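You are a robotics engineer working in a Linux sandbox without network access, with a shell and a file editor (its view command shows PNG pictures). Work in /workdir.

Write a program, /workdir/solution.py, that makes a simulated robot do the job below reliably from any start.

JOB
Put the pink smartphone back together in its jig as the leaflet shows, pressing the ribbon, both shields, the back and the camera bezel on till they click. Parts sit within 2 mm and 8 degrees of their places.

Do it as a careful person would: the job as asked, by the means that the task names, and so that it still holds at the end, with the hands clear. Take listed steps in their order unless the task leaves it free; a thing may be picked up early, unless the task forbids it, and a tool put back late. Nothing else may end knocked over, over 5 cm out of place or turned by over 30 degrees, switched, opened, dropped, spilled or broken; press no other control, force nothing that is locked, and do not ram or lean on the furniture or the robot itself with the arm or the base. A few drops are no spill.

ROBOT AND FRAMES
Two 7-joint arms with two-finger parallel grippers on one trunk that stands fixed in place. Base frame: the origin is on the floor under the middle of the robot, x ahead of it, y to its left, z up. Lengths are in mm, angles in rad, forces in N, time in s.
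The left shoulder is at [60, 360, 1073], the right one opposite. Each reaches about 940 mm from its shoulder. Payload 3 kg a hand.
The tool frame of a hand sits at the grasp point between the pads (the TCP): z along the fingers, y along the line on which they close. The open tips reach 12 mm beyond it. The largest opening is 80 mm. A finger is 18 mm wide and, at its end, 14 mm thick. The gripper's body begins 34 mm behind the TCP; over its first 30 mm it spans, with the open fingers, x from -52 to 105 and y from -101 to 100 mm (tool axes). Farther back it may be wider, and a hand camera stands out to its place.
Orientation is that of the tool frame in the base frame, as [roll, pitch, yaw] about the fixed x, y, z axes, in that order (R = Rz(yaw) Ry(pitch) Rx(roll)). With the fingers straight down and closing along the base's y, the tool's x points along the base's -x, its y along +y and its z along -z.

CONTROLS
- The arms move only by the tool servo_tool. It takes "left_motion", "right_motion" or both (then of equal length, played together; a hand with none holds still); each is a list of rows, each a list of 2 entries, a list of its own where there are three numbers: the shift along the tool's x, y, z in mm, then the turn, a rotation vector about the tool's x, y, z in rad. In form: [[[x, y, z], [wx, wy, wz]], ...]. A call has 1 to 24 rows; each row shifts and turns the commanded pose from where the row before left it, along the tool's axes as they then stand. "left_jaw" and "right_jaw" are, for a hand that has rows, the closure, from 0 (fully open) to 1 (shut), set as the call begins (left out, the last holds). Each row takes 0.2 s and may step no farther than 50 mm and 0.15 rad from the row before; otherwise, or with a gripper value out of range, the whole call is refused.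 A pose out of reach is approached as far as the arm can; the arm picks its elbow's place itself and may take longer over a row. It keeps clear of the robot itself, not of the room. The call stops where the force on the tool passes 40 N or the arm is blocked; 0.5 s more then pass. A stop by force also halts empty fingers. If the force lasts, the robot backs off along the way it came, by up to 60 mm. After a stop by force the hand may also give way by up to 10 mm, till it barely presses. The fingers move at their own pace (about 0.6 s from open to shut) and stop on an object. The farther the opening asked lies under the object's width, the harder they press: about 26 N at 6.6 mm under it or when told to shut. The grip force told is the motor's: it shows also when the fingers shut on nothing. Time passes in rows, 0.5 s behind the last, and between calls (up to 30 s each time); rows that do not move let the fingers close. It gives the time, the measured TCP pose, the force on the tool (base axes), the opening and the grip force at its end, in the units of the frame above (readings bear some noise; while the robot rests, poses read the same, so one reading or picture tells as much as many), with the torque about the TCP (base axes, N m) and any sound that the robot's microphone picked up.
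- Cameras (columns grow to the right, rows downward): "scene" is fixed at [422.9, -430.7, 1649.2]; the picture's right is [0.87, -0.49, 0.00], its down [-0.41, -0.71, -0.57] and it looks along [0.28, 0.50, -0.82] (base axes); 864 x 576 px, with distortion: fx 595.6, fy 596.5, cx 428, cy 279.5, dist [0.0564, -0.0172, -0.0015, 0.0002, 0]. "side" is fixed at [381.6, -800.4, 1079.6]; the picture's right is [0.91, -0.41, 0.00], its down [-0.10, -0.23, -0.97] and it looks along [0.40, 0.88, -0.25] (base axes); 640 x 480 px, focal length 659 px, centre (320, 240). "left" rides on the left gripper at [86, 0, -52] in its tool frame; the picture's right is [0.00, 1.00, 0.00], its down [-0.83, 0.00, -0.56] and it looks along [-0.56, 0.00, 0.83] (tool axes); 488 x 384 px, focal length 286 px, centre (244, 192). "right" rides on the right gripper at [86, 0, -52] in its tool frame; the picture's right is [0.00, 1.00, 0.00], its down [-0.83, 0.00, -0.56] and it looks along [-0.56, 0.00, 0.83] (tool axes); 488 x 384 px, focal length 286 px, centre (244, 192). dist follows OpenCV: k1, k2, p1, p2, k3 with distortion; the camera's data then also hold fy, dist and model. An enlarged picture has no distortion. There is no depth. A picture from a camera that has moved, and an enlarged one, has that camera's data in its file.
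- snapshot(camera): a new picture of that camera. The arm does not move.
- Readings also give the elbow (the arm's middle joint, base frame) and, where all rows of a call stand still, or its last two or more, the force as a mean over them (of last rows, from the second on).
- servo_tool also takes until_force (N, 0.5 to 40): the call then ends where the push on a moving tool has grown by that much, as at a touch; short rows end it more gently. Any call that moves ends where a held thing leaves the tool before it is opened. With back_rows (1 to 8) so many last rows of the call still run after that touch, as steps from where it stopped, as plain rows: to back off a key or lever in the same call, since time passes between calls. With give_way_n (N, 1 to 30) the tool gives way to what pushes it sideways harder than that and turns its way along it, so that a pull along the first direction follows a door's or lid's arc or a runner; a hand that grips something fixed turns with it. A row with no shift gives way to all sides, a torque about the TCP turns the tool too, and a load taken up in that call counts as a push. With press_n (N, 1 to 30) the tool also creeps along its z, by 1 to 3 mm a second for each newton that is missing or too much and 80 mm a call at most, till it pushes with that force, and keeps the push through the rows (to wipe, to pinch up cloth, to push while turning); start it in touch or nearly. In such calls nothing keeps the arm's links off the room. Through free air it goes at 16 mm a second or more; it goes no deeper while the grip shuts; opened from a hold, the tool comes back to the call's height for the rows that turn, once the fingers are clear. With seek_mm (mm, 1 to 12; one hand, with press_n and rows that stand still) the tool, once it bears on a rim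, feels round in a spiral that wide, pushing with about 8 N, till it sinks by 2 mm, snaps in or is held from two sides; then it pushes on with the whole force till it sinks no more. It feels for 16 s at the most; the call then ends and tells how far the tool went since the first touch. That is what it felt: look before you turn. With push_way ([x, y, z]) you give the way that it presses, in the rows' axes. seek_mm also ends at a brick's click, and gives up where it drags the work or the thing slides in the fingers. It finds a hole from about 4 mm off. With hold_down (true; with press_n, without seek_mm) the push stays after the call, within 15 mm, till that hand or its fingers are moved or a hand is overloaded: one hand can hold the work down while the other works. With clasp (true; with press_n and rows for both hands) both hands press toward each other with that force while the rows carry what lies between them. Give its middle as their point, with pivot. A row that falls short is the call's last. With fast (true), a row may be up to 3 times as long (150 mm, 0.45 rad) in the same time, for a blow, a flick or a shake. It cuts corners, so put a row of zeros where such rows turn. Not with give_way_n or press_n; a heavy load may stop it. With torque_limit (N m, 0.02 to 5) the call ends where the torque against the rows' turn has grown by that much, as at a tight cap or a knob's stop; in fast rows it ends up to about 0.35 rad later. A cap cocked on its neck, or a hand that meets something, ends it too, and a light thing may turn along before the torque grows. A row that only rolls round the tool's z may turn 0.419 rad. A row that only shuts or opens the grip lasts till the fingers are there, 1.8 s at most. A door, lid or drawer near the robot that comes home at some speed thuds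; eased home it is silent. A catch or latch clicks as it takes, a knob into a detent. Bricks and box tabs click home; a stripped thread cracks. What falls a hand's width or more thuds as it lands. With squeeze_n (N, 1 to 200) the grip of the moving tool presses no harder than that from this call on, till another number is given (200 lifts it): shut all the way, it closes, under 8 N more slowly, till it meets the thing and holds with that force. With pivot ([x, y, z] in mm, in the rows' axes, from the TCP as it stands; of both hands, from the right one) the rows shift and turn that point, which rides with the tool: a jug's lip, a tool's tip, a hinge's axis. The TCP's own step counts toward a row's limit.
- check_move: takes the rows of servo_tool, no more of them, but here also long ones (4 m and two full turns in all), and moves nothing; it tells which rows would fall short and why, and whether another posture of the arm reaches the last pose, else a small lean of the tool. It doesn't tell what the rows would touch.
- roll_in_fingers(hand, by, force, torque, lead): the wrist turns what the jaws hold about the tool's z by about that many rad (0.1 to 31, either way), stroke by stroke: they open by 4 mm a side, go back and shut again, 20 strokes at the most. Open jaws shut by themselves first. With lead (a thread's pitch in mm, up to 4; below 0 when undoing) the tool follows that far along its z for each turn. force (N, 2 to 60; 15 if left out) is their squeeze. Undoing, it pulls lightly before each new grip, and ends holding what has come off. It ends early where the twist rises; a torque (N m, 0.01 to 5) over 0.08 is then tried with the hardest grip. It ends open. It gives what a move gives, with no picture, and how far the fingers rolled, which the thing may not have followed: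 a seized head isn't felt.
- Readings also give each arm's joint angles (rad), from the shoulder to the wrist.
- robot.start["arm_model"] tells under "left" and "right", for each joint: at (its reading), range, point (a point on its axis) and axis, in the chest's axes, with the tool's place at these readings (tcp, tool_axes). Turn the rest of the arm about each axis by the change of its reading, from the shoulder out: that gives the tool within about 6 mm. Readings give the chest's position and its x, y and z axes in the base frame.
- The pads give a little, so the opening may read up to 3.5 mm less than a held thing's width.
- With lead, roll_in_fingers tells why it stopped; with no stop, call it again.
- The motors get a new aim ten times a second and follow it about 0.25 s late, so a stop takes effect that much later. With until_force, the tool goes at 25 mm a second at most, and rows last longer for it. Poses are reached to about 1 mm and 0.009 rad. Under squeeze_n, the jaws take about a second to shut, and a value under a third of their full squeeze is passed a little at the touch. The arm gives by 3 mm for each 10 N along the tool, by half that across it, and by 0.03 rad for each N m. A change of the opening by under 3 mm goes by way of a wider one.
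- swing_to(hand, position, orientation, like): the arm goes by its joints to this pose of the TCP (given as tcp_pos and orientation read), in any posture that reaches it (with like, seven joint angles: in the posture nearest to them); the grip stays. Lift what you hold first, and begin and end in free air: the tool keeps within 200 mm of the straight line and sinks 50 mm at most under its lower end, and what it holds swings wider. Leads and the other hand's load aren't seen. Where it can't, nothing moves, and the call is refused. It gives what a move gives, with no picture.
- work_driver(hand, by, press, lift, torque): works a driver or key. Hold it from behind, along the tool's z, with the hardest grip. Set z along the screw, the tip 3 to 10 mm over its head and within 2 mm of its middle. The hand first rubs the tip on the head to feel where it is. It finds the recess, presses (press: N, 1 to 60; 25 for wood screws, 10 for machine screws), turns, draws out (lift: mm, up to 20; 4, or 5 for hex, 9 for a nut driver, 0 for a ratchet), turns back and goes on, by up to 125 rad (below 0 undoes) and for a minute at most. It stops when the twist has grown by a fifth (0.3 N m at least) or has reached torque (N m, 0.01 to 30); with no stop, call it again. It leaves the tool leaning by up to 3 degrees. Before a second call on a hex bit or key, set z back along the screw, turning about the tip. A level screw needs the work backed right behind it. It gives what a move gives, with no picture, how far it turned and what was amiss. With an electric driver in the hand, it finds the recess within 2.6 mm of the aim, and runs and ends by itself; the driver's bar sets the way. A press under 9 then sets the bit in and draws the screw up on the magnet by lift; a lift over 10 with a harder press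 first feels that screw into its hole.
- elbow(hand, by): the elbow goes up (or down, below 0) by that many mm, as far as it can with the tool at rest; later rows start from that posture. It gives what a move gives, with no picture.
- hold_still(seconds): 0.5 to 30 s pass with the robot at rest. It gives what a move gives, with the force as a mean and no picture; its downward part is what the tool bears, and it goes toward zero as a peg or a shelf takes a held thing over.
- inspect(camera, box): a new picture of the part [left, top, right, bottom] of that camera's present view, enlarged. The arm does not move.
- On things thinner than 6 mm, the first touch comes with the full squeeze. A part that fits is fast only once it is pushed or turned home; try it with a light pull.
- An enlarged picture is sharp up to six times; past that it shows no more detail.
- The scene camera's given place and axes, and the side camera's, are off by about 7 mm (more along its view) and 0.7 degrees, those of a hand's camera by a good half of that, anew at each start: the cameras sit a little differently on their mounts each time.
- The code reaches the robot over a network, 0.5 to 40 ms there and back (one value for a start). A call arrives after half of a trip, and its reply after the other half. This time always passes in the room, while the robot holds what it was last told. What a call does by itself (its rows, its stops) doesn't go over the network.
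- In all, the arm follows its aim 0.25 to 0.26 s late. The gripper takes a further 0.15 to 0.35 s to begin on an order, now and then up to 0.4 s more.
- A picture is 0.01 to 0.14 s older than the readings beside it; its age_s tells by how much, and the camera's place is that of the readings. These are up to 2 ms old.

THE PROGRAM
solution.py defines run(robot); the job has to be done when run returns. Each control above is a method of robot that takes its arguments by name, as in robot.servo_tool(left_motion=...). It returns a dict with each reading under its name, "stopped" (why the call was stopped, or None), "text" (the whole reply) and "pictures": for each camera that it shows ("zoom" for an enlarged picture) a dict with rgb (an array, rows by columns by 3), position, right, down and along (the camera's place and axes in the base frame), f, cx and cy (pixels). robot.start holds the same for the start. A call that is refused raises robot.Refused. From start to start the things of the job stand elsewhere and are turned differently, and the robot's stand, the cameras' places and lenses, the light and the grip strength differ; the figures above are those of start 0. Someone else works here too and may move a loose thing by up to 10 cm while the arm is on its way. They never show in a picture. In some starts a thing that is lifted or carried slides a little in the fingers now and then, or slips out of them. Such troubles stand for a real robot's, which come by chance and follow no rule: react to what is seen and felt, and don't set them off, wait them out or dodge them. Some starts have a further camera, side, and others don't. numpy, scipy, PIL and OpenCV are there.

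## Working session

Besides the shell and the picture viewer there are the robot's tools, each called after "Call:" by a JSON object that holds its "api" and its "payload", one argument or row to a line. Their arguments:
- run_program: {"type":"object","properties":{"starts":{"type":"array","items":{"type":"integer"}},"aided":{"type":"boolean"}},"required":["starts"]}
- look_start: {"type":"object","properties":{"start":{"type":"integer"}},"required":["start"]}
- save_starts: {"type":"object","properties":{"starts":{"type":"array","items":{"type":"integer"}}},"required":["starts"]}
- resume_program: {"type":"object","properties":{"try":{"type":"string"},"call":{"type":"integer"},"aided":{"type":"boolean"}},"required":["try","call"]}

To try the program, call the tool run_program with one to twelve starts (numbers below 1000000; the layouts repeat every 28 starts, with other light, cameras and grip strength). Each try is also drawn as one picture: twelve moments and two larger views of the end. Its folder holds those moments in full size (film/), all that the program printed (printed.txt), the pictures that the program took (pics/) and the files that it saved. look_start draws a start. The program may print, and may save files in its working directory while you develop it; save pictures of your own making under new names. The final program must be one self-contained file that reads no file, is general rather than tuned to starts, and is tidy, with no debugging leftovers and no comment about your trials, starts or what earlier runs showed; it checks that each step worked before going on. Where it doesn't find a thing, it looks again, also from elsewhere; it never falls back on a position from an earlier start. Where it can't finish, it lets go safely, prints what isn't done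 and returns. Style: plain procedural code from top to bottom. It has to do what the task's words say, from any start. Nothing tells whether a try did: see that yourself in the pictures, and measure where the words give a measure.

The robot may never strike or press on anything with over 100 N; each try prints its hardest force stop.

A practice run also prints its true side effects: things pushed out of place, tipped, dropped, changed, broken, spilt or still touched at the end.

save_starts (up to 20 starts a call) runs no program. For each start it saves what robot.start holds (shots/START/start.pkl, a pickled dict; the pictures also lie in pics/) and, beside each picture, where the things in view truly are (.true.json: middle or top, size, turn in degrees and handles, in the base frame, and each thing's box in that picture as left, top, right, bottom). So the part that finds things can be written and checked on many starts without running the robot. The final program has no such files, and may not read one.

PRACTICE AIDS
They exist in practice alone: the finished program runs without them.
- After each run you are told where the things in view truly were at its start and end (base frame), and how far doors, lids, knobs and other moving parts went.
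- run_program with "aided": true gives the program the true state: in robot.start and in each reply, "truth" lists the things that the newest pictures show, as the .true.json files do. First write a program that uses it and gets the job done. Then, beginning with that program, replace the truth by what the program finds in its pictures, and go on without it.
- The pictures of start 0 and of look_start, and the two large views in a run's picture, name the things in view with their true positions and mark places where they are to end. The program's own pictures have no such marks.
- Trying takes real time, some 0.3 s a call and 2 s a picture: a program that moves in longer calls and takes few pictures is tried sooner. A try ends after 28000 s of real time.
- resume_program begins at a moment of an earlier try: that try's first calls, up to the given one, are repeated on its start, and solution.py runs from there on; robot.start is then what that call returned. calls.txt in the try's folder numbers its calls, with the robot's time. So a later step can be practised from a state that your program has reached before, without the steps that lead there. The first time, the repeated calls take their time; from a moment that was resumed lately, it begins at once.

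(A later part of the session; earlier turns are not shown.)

View /workdir/v/a.png

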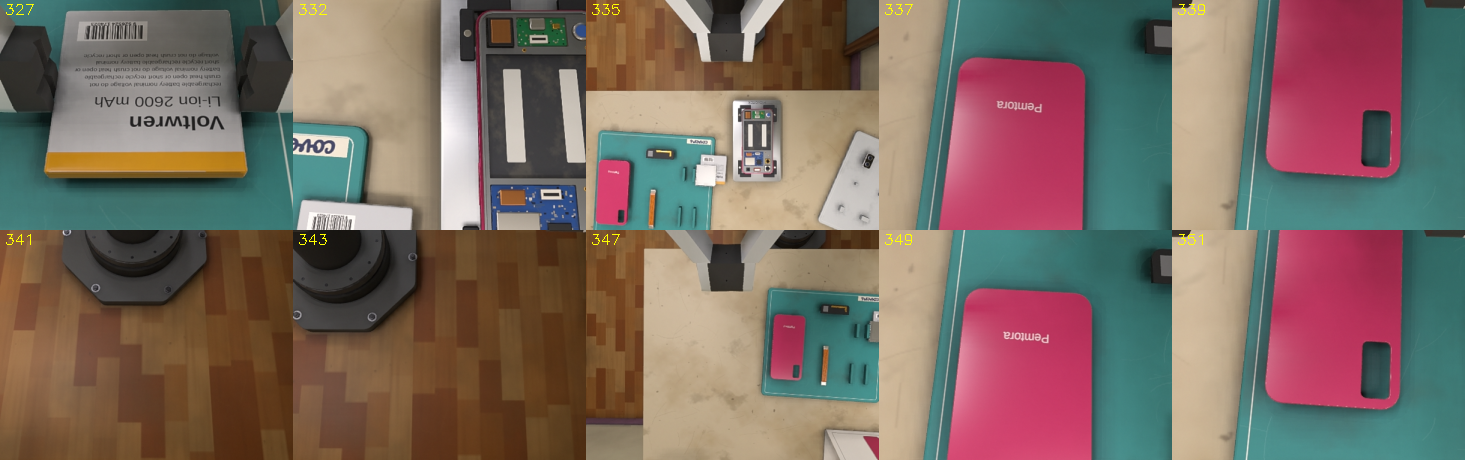

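View /workdir/v/b.png

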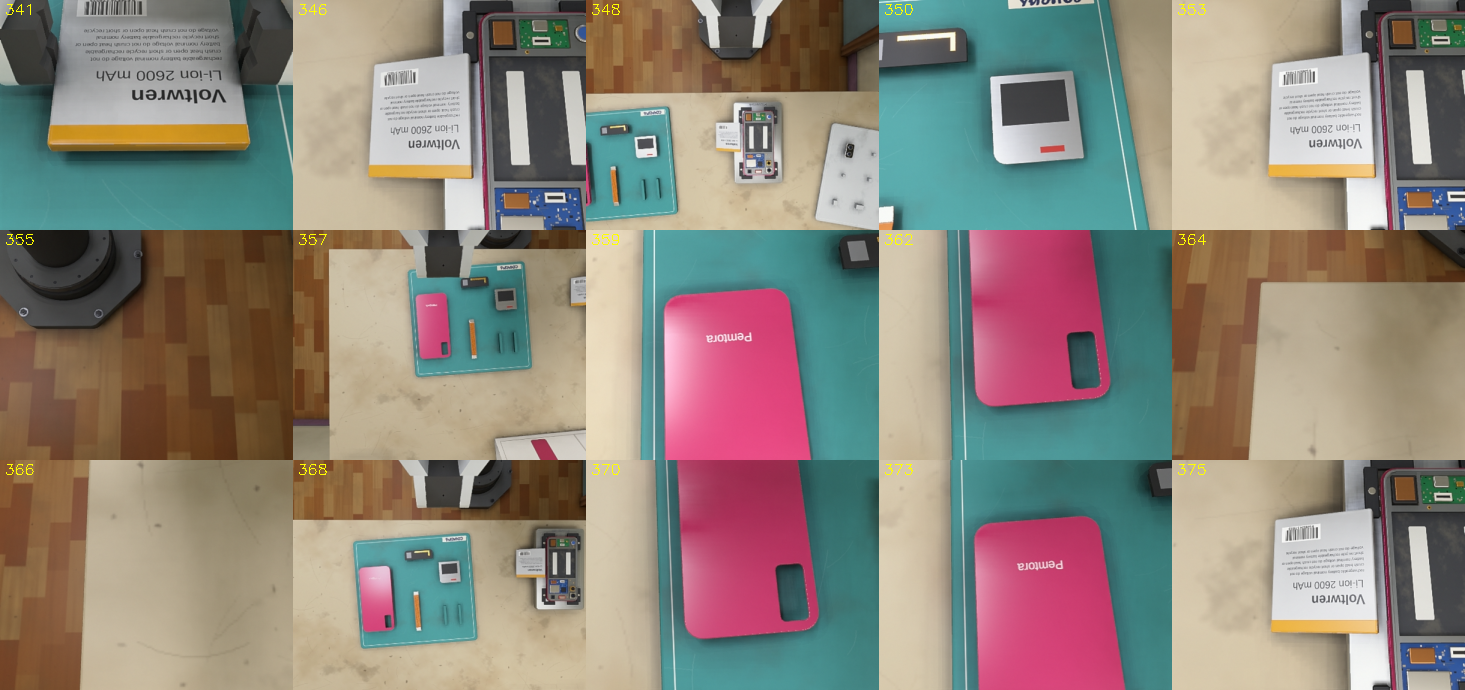

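View /workdir/v/c.png

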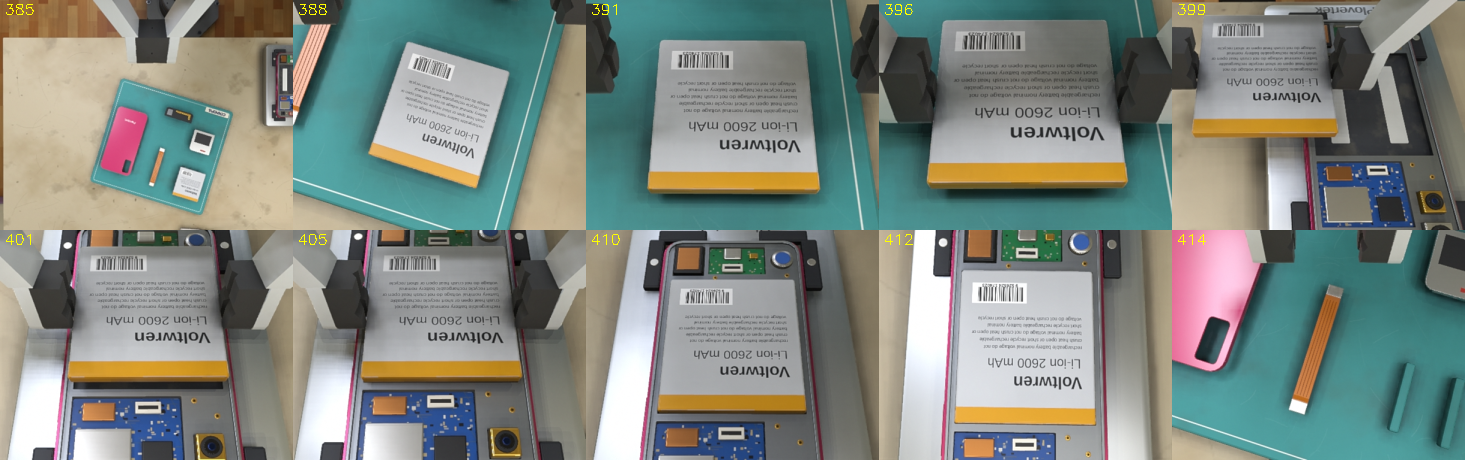

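```bash
cd /workdir && wc -l f/*.py && cat f/3see.py
```

```text
   75 f/1data.py
  154 f/2move.py
  251 f/3see.py
  603 f/4job.py
  107 f/9dev.py
    5 f/r105.py
    5 f/r131.py
    5 f/r14.py
    5 f/r16.py
    5 f/r90.py
    5 f/r92.py
   20 f/x1.py
   21 f/x2.py
   27 f/x3.py
   22 f/x4.py
   20 f/xa.py
   22 f/xb.py
   15 f/xc.py
   33 f/xd.py
   27 f/xd_body.py
   10 f/xe.py
    5 f/xe_body.py
    3 f/xf.py
   21 f/xg.py
   11 f/xh.py
   27 f/xi.py
   21 f/xj.py
   16 f/xj_body.py
   42 f/xk.py
   35 f/xk_body.py
   23 f/xl.py
   17 f/xl_body.py
 1658 total
# ---------------------------------------------------------------- pictures
def look_from(robot, hand, point, yaw, lean, distance, ahead=0.0, **options):
    """Put the hand where its camera has the point ahead rad from its axis, away from the fingers."""
    eye = level(0, 0, 0, yaw) @ leaning(lean) @ now['camera'][hand]
    eye[:3, 3] = np.asarray(point) - distance * eye[:3, :3] @ (0, -np.sin(ahead), np.cos(ahead))
    travel(robot, hand, eye @ inv(now['camera'][hand]), **options)


def look_close(robot, hand, point, lean, size, opening):
    """Look at a thing of this size. Near the shoulder the tool leans less, lest the wrist turn over."""
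    most = min(lean, max(.2, (np.hypot(point[0] - 60, point[1] - 360 * SIDE[hand]) - 320) / 1000))
    look_from(robot, hand, point, 0, most, 125 + .6 * size, min(lean - most, .25), opening=opening)


def shoot(robot, hand, point, span):
    """A view: an enlarged picture of the hand's camera, about span mm high round the point."""
    d = carry(inv(tool(hand) @ now['camera'][hand]), point)
    half = np.clip(143 * span / d[2], 32, 192) * np.array([488 / 384, 1])
    middle = np.clip([244, 192] + 286 * d[:2] / d[2], half, [488, 384] - half)
    box = [int(round(v)) for v in (*(middle - half), *(middle + half))]
    picture = robot.inspect(camera=hand, box=box)['pictures']['zoom']
    # The camera's given place is a second reading of the hand. Average the two, less their steady
    # difference, of which one part is fixed in the room and one lies along the camera's view.
    axes = Rotation.from_matrix(np.array([picture[k] for k in ('right', 'down', 'along')]).T)
    pose, second = tool(hand), frame(picture['position'], axes.as_rotvec()) @ inv(MOUNT)
    gap = np.r_[second[:3, 3] - pose[:3, 3], Rotation.from_matrix(second[:3, :3] @ pose[:3, :3].T).as_rotvec()]
    now['gaps'][hand].append(np.c_[np.eye(6), np.r_[picture['along'], 0, 0, 0], gap])
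    terms, gaps = np.hsplit(np.vstack(now['gaps'][hand][-30:]), [7])
    d = (gaps - terms @ np.linalg.lstsq(terms, gaps, rcond=None)[0])[-6:, 0] / 2
    pose[:3, :3], pose[:3, 3] = Rotation.from_rotvec(d[3:]).as_matrix() @ pose[:3, :3], pose[:3, 3] + d[:3]
    pad = now['reading'][hand + '_grip_width'] / 2 - .6
    fingers = [(pose @ frame(turn=(0, 0, side)), low, high) for side in (0, np.pi) for low, high in
               (((-9.6, pad, -9), (9.6, pad + 16, 12.3)), ((-13, pad, -60), (13, pad + 26, -8)))]
    return {'image': cv2.GaussianBlur(picture['rgb'].astype('f4'), (0, 0), .9), 'tool': pose, 'screens': fingers,
            'eye': pose @ now['camera'][hand], 'f': picture['f'], 'c': np.array([picture['cx'], picture['cy']]) - .5}


def project(view, points):
    d = (points - view['eye'][:3, 3]) @ view['eye'][:3, :3]
    return view['c'] + view['f'] * d[..., :2] / np.maximum(d[..., 2:], 1)


def on_plane(view, pixels, z):
    pixels = np.asarray(pixels, float)
    rays = np.concatenate([(pixels - view['c']) / view['f'], np.ones_like(pixels[..., :1])], -1) @ view['eye'][:3, :3].T
    return view['eye'][:3, 3] + rays * (z - view['eye'][2, 3]) / np.minimum(rays[..., 2:], -.3)


def behind(view, boxes):
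    """The view with more screens: boxes (frame, low corner, high corner) that hide what is behind them."""
    return dict(view, screens=view['screens'] + list(boxes))


def screened(view, points):
    hidden = np.zeros(len(points), bool)
    for T, low, high in view['screens']:
        eye = carry(inv(T), view['eye'][:3, 3])
        a, b = ((np.array(corner) - eye) / (carry(inv(T), points) - eye + 1e-9) for corner in (low, high))
        enter, leave = np.minimum(a, b).max(1), np.maximum(a, b).min(1)
        hidden |= (enter < leave) & (enter < 1) & (leave > 0)
    return hidden


# ---------------------------------------------------------------- finding things by their colours
def tones(image):
    r, g, b = np.log(image + 30).transpose(2, 0, 1)
    return np.dstack([(r + g + b) / 3, 1.5 * (r - g), (r + g) / 2 - b]).astype('f4')


def painted(outlines, scale, ground):
    """The thing as seen from above, at scale pixels a mm, on the ground's colour."""
    length, width = outlines[0][2:4]
    counts = [round((side + 6) * scale) for side in (length, width or length)]
    x, y = np.meshgrid(*[(np.arange(4 * n) - 2 * n + .5) / 4 / scale for n in counts])
    image = np.full((*x.shape, 3), ground, 'f4')
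    for u, v, length, width, _, _, _, corner, colour in outlines:
        corner = min(corner / 2, length / 4, width / 4) if width else length / 2
        dx, dy = abs(x - u) - length / 2 + corner, abs(y - v) - (width or length) / 2 + corner
        image[np.hypot(np.maximum(dx, 0), np.maximum(dy, 0)) <= corner + 1e-6] = colour
    return cv2.GaussianBlur(tones(cv2.resize(image, counts, interpolation=cv2.INTER_AREA)), (0, 0), .7)


def likeness(image, pattern):
    """The pattern's correlation with the image at each offset; faint likenesses count for less."""
    pattern = pattern - pattern.mean((0, 1))
    power, (rows, columns) = (pattern ** 2).sum(), pattern.shape[:2]
    product = sum(cv2.matchTemplate(a, b, cv2.TM_CCORR) for a, b in zip(cv2.split(image), cv2.split(pattern)))
    mean, square = (cv2.blur(a, (columns, rows), anchor=(0, 0))[:len(product), :product.shape[1]] for a in (image, image ** 2))
    spread = np.maximum((square - mean ** 2) @ np.ones(3, 'f4'), 1e-4) * rows * columns
    return product / np.sqrt(spread * power) * np.clip(product / power / .4, 0, 1)


def spot(view, outlines, z, turns, fine=1.0, mat=None):
    """The best few (score, level pose) for a thing with its origin at height z, best first."""
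    size, top = max(outlines[0][2:4]), outlines[0][5]
    scale = fine * 4.5 / size ** .45
    rows, columns = view['image'].shape[:2]
    ground = np.median(view['image'][::4, ::4], (0, 1))
    glinting = [(*outline[:-1], WHITE if outline[-1] == GLASS else outline[-1]) for outline in outlines]
    patterns = [painted(looks, scale, mat or ground) for looks in [outlines] + [glinting] * (glinting != outlines)]
    image = cv2.GaussianBlur(view['image'], (0, 0), .5 * view['f'] / (view['eye'][2, 3] - z) / scale)
    grid = np.dstack(np.meshgrid(np.arange(2, columns, 4), np.arange(2, rows, 4)))
    hidden = screened(view, on_plane(view, grid, z + top).reshape(-1, 3)).reshape(grid.shape[:2])
    image[cv2.resize(hidden.astype('u1'), (columns, rows), interpolation=cv2.INTER_NEAREST) > 0] = ground
    image, plain = tones(image), tones(ground[None, None])[0, 0].tolist()
    corners = on_plane(view, [(0, 0), (columns, 0), (0, rows), (columns, rows)], z + top)
    found, count, sides = [], int(np.ceil(np.pi * size * scale / 2 / turns)), np.array(patterns[0].shape[1::-1])
    for yaw in np.arange(count) * 2 * np.pi / turns / count:
        T = level(0, 0, z + top, yaw)
        reach = carry(inv(T), corners)[:, :2]
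        T = T @ frame((*reach.min(0), 0))
        square = np.array([(0, 0), (1, 0), (0, 1), (1, 1)]) * np.maximum((np.ptp(reach, axis=0) * scale).astype(int), sides)
        pixels = project(view, carry(T, np.c_[square / scale, np.zeros(4)]))
        warp = cv2.getPerspectiveTransform(pixels.astype('f4'), square.astype('f4'))
        upright = cv2.warpPerspective(image, warp, square[3].tolist(), borderValue=plain)
        scores = np.max([likeness(upright, pattern) for pattern in patterns], 0)
        for _ in range(3):
            _, score, _, where = cv2.minMaxLoc(scores)
            found.append((score, T @ frame((*(where + (sides - 1) / 2) / scale, -top))))
            cv2.circle(scores, where, int(size * scale / 2) + 2, 0, -1)
    return distinct(found, size / 2)


def distinct(found, distance):
    kept = []
    for score, T in sorted(found, key=lambda pair: -pair[0]):
        if score > .3 and all(norm(T[:2, 3] - other[:2, 3]) > distance for _, other in kept):
            kept.append((score, T))
    return kept[:5]


# ---------------------------------------------------------------- measuring things by their edges
def contour(view, outlines, T):
    """Points along the outlines as the view sees them: own coordinates, pixels, normals, contrast."""
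    found = []
    for x, y, length, width, foot, top, contrast, corner, _ in outlines:
        if contrast is None:
            continue
        if width == 0:
            for a in np.arange(36) * np.pi / 18:
                found.append((x + length / 2 * np.cos(a), y + length / 2 * np.sin(a), foot, top, np.cos(a), np.sin(a), contrast))
            continue
        for nx, ny, side in ((1, 0, width), (-1, 0, width), (0, 1, length), (0, -1, length)):
            run = side - 2 * corner
            for t in np.linspace(-run / 2, run / 2, int(2.5 * np.sqrt(run)) + 1) if run > 0 else ():
                found.append((x + nx * length / 2 + t * ny, y + ny * width / 2 + t * nx, foot, top, nx, ny, contrast))
    found = np.array(found)
    facing = ((carry(inv(T), view['eye'][:3, 3])[:2] - found[:, :2]) * found[:, 4:6]).sum(1) > 0
    points = np.c_[found[:, :2], np.where(facing, found[:, 2], found[:, 3])]
    pixels = project(view, carry(T, points))
    along = project(view, carry(T, points + .1 * np.c_[-found[:, 5], found[:, 4], 0 * facing])) - pixels
    normals = along[:, ::-1] * [-1, 1] / (norm(along, axis=1, keepdims=True) + 1e-9)
    seen = ((pixels > 6) & (pixels < np.array(view['image'].shape[1::-1]) - 7)).all(1) & ~screened(view, carry(T, points))
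    return points[seen], pixels[seen], normals[seen], found[seen, 6]


def steps(change, contrast):
    """How much a change of colour, from inside to outside, is of the kind that the contrast names."""
    lighter, greener = change.sum(-1) / np.sqrt(3), (change[..., 1] - change[..., 0]) / np.sqrt(2)
    return np.where(contrast == 0, norm(change, axis=-1), np.sign(contrast) * np.where(abs(contrast) == 1, lighter, greener))


def edges(view, pixels, normals, contrast, reach):
    """The strongest edge across each contour point: its offset in pixels and its strength."""
    s = np.arange(-reach - 1.5, reach + 1.6, .5)
    line, across = pixels[:, None] + s[:, None] * normals[:, None], (normals[:, ::-1] * [1, -1])[:, None]
    profile = sum(cv2.remap(view['image'], (line + k * across).astype('f4'), None, cv2.INTER_LINEAR,
                            borderMode=cv2.BORDER_REPLICATE) for k in range(-2, 3)) / 5
    g = steps(profile[:, 4:] - profile[:, :-4], contrast[:, None]) / 2
    a, b, c = g[:, :-2], g[:, 1:-1], g[:, 2:]
    peaks = np.where((b >= a) & (b >= c), b, 0)
    i, k = np.arange(len(g)), np.argmax(peaks * (1 - .5 * (s[3:-3] / reach) ** 2), 1)
    fine = .25 * (a - c)[i, k] / np.minimum((a - 2 * b + c)[i, k], -1e-6)
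    return s[3:-3][k] + np.clip(fine, -.5, .5), peaks[i, k]


def search(view, outlines, T, shift, turn):
    """The pose within shift mm and turn rad of T, at its height, at which the outlines best lie on edges."""
    scale = view['f'] / norm(view['eye'][:3, 3] - T[:3, 3])
    gy, gx = np.gradient(cv2.GaussianBlur(view['image'], (0, 0), 1.3)[::2, ::2], axis=(0, 1))
    reach, maps = int(shift * scale / 2) + 1, {}
    for k in range(16):
        c, s = np.cos(k * np.pi / 8), np.sin(k * np.pi / 8)
        sideways = norm(gy * c - gx * s, axis=2)
        for contrast in {abs(outline[6] or 0) for outline in outlines}:
            strength = np.maximum(steps(gx * c + gy * s, np.array(contrast)) - sideways, 0)
            maps[contrast, k] = np.pad(strength / (strength + 12), reach + 1).astype('f4')
    count = int(np.ceil(turn * min(np.hypot(*outlines[0][2:4]) / 2 * scale, 250) / 3))
    best = (0, T)
    for angle in np.linspace(-turn, turn, 2 * count + 1):
        turned = T @ level(0, 0, 0, angle)
        _, pixels, normals, contrast = contour(view, outlines, turned)
        normals = normals * np.where(contrast < 0, -1, 1)[:, None]
        ways = np.round(np.arctan2(normals[:, 1], normals[:, 0]) * 8 / np.pi).astype(int) % 16
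        total = np.zeros((2 * reach + 1, 2 * reach + 1), 'f4')
        for (u, v), k, c in zip(np.round(pixels / 2).astype(int) + 1, ways, contrast):
            total += maps[abs(c), k][v:v + 2 * reach + 1, u:u + 2 * reach + 1]
        _, score, _, where = cv2.minMaxLoc(total / max(len(pixels), 12))
        if score > best[0]:
            ends = on_plane(view, [pixels.mean(0), pixels.mean(0) + 2 * (np.array(where) - reach)], T[2, 3])
            best = (score, frame(ends[1] - ends[0]) @ turned)
    return best[1]


def refine(views, outlines, T, spread, reaches=(6, 4, 2.5, 2)):
    """Fit the pose to the edges in the views, kept near T by spread. Also gives the share of edges that fit."""
    spread, d, share = np.array(spread, float), np.zeros(6), 0.0
    for reach in reaches:
        found = []
        for view in views:
            points, pixels, normals, contrast = contour(view, outlines, T @ frame(d[:3], d[3:]))
            if len(points) >= 12:
                slopes = [((project(view, carry(T @ frame(e[:3], e[3:]), points)) - pixels) * normals).sum(1) * 1e4
                          for e in d + np.eye(6) / 1e4]
                found.append(np.array([*edges(view, pixels, normals, contrast, reach), *slopes]))
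        if not found:
            return T, 0.0
        found = np.hstack(found)
        offset, strength, J, change = found[0], found[1], found[2:].T, np.zeros(6)
        for _ in range(6):
            w = np.clip((strength - 1.5) / 6, 0, 1) / (1 + ((offset - J @ change) / (reach / 4)) ** 2) / 1.5 ** 2
            change = np.linalg.solve(J.T @ (J * w[:, None]) + np.diag(spread ** -2), J.T @ (w * offset) - d / spread ** 2)
        d, share = d + change, np.mean((abs(offset - J @ change) < 1.2) & (strength > 3))
    return T @ frame(d[:3], d[3:]), share


def closest(fits):
    return max(fits, key=lambda fit: fit[1])


def along_sight(view, T, rise):
    """The pose, moved along the view's line of sight till it is so much higher."""
    ray = T[:3, 3] - view['eye'][:3, 3]
    return frame(ray * rise / ray[2]) @ T


def crossing(views, poses):
    """The first pose, moved to where the views' lines of sight to their poses meet."""
    rays = [T[:3, 3] - view['eye'][:3, 3] for view, T in zip(views, poses)]
    across = [np.eye(3) - np.outer(ray, ray) / (ray @ ray) for ray in rays]
    shift = np.linalg.solve(sum(across) + 1e-3 * np.eye(3), sum(A @ (T - poses[0])[:3, 3] for A, T in zip(across, poses)))
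    return frame(shift) @ poses[0]


def measure(views, outlines, guess, shift, turn):
    """A thing's whole pose from two views, and the share of its edges that fit."""
    poses = [search(view, outlines, guess, shift, turn) for view in views]
    higher = [along_sight(views[i], poses[i], rise) for i, rise in ((0, 1), (0, 2), (1, 2))]
    return closest(refine(views, outlines, T, LOOSE, (8, 6, 4, 2.5, 2)) for T in (guess, poses[0], crossing(views, poses), *higher))
```

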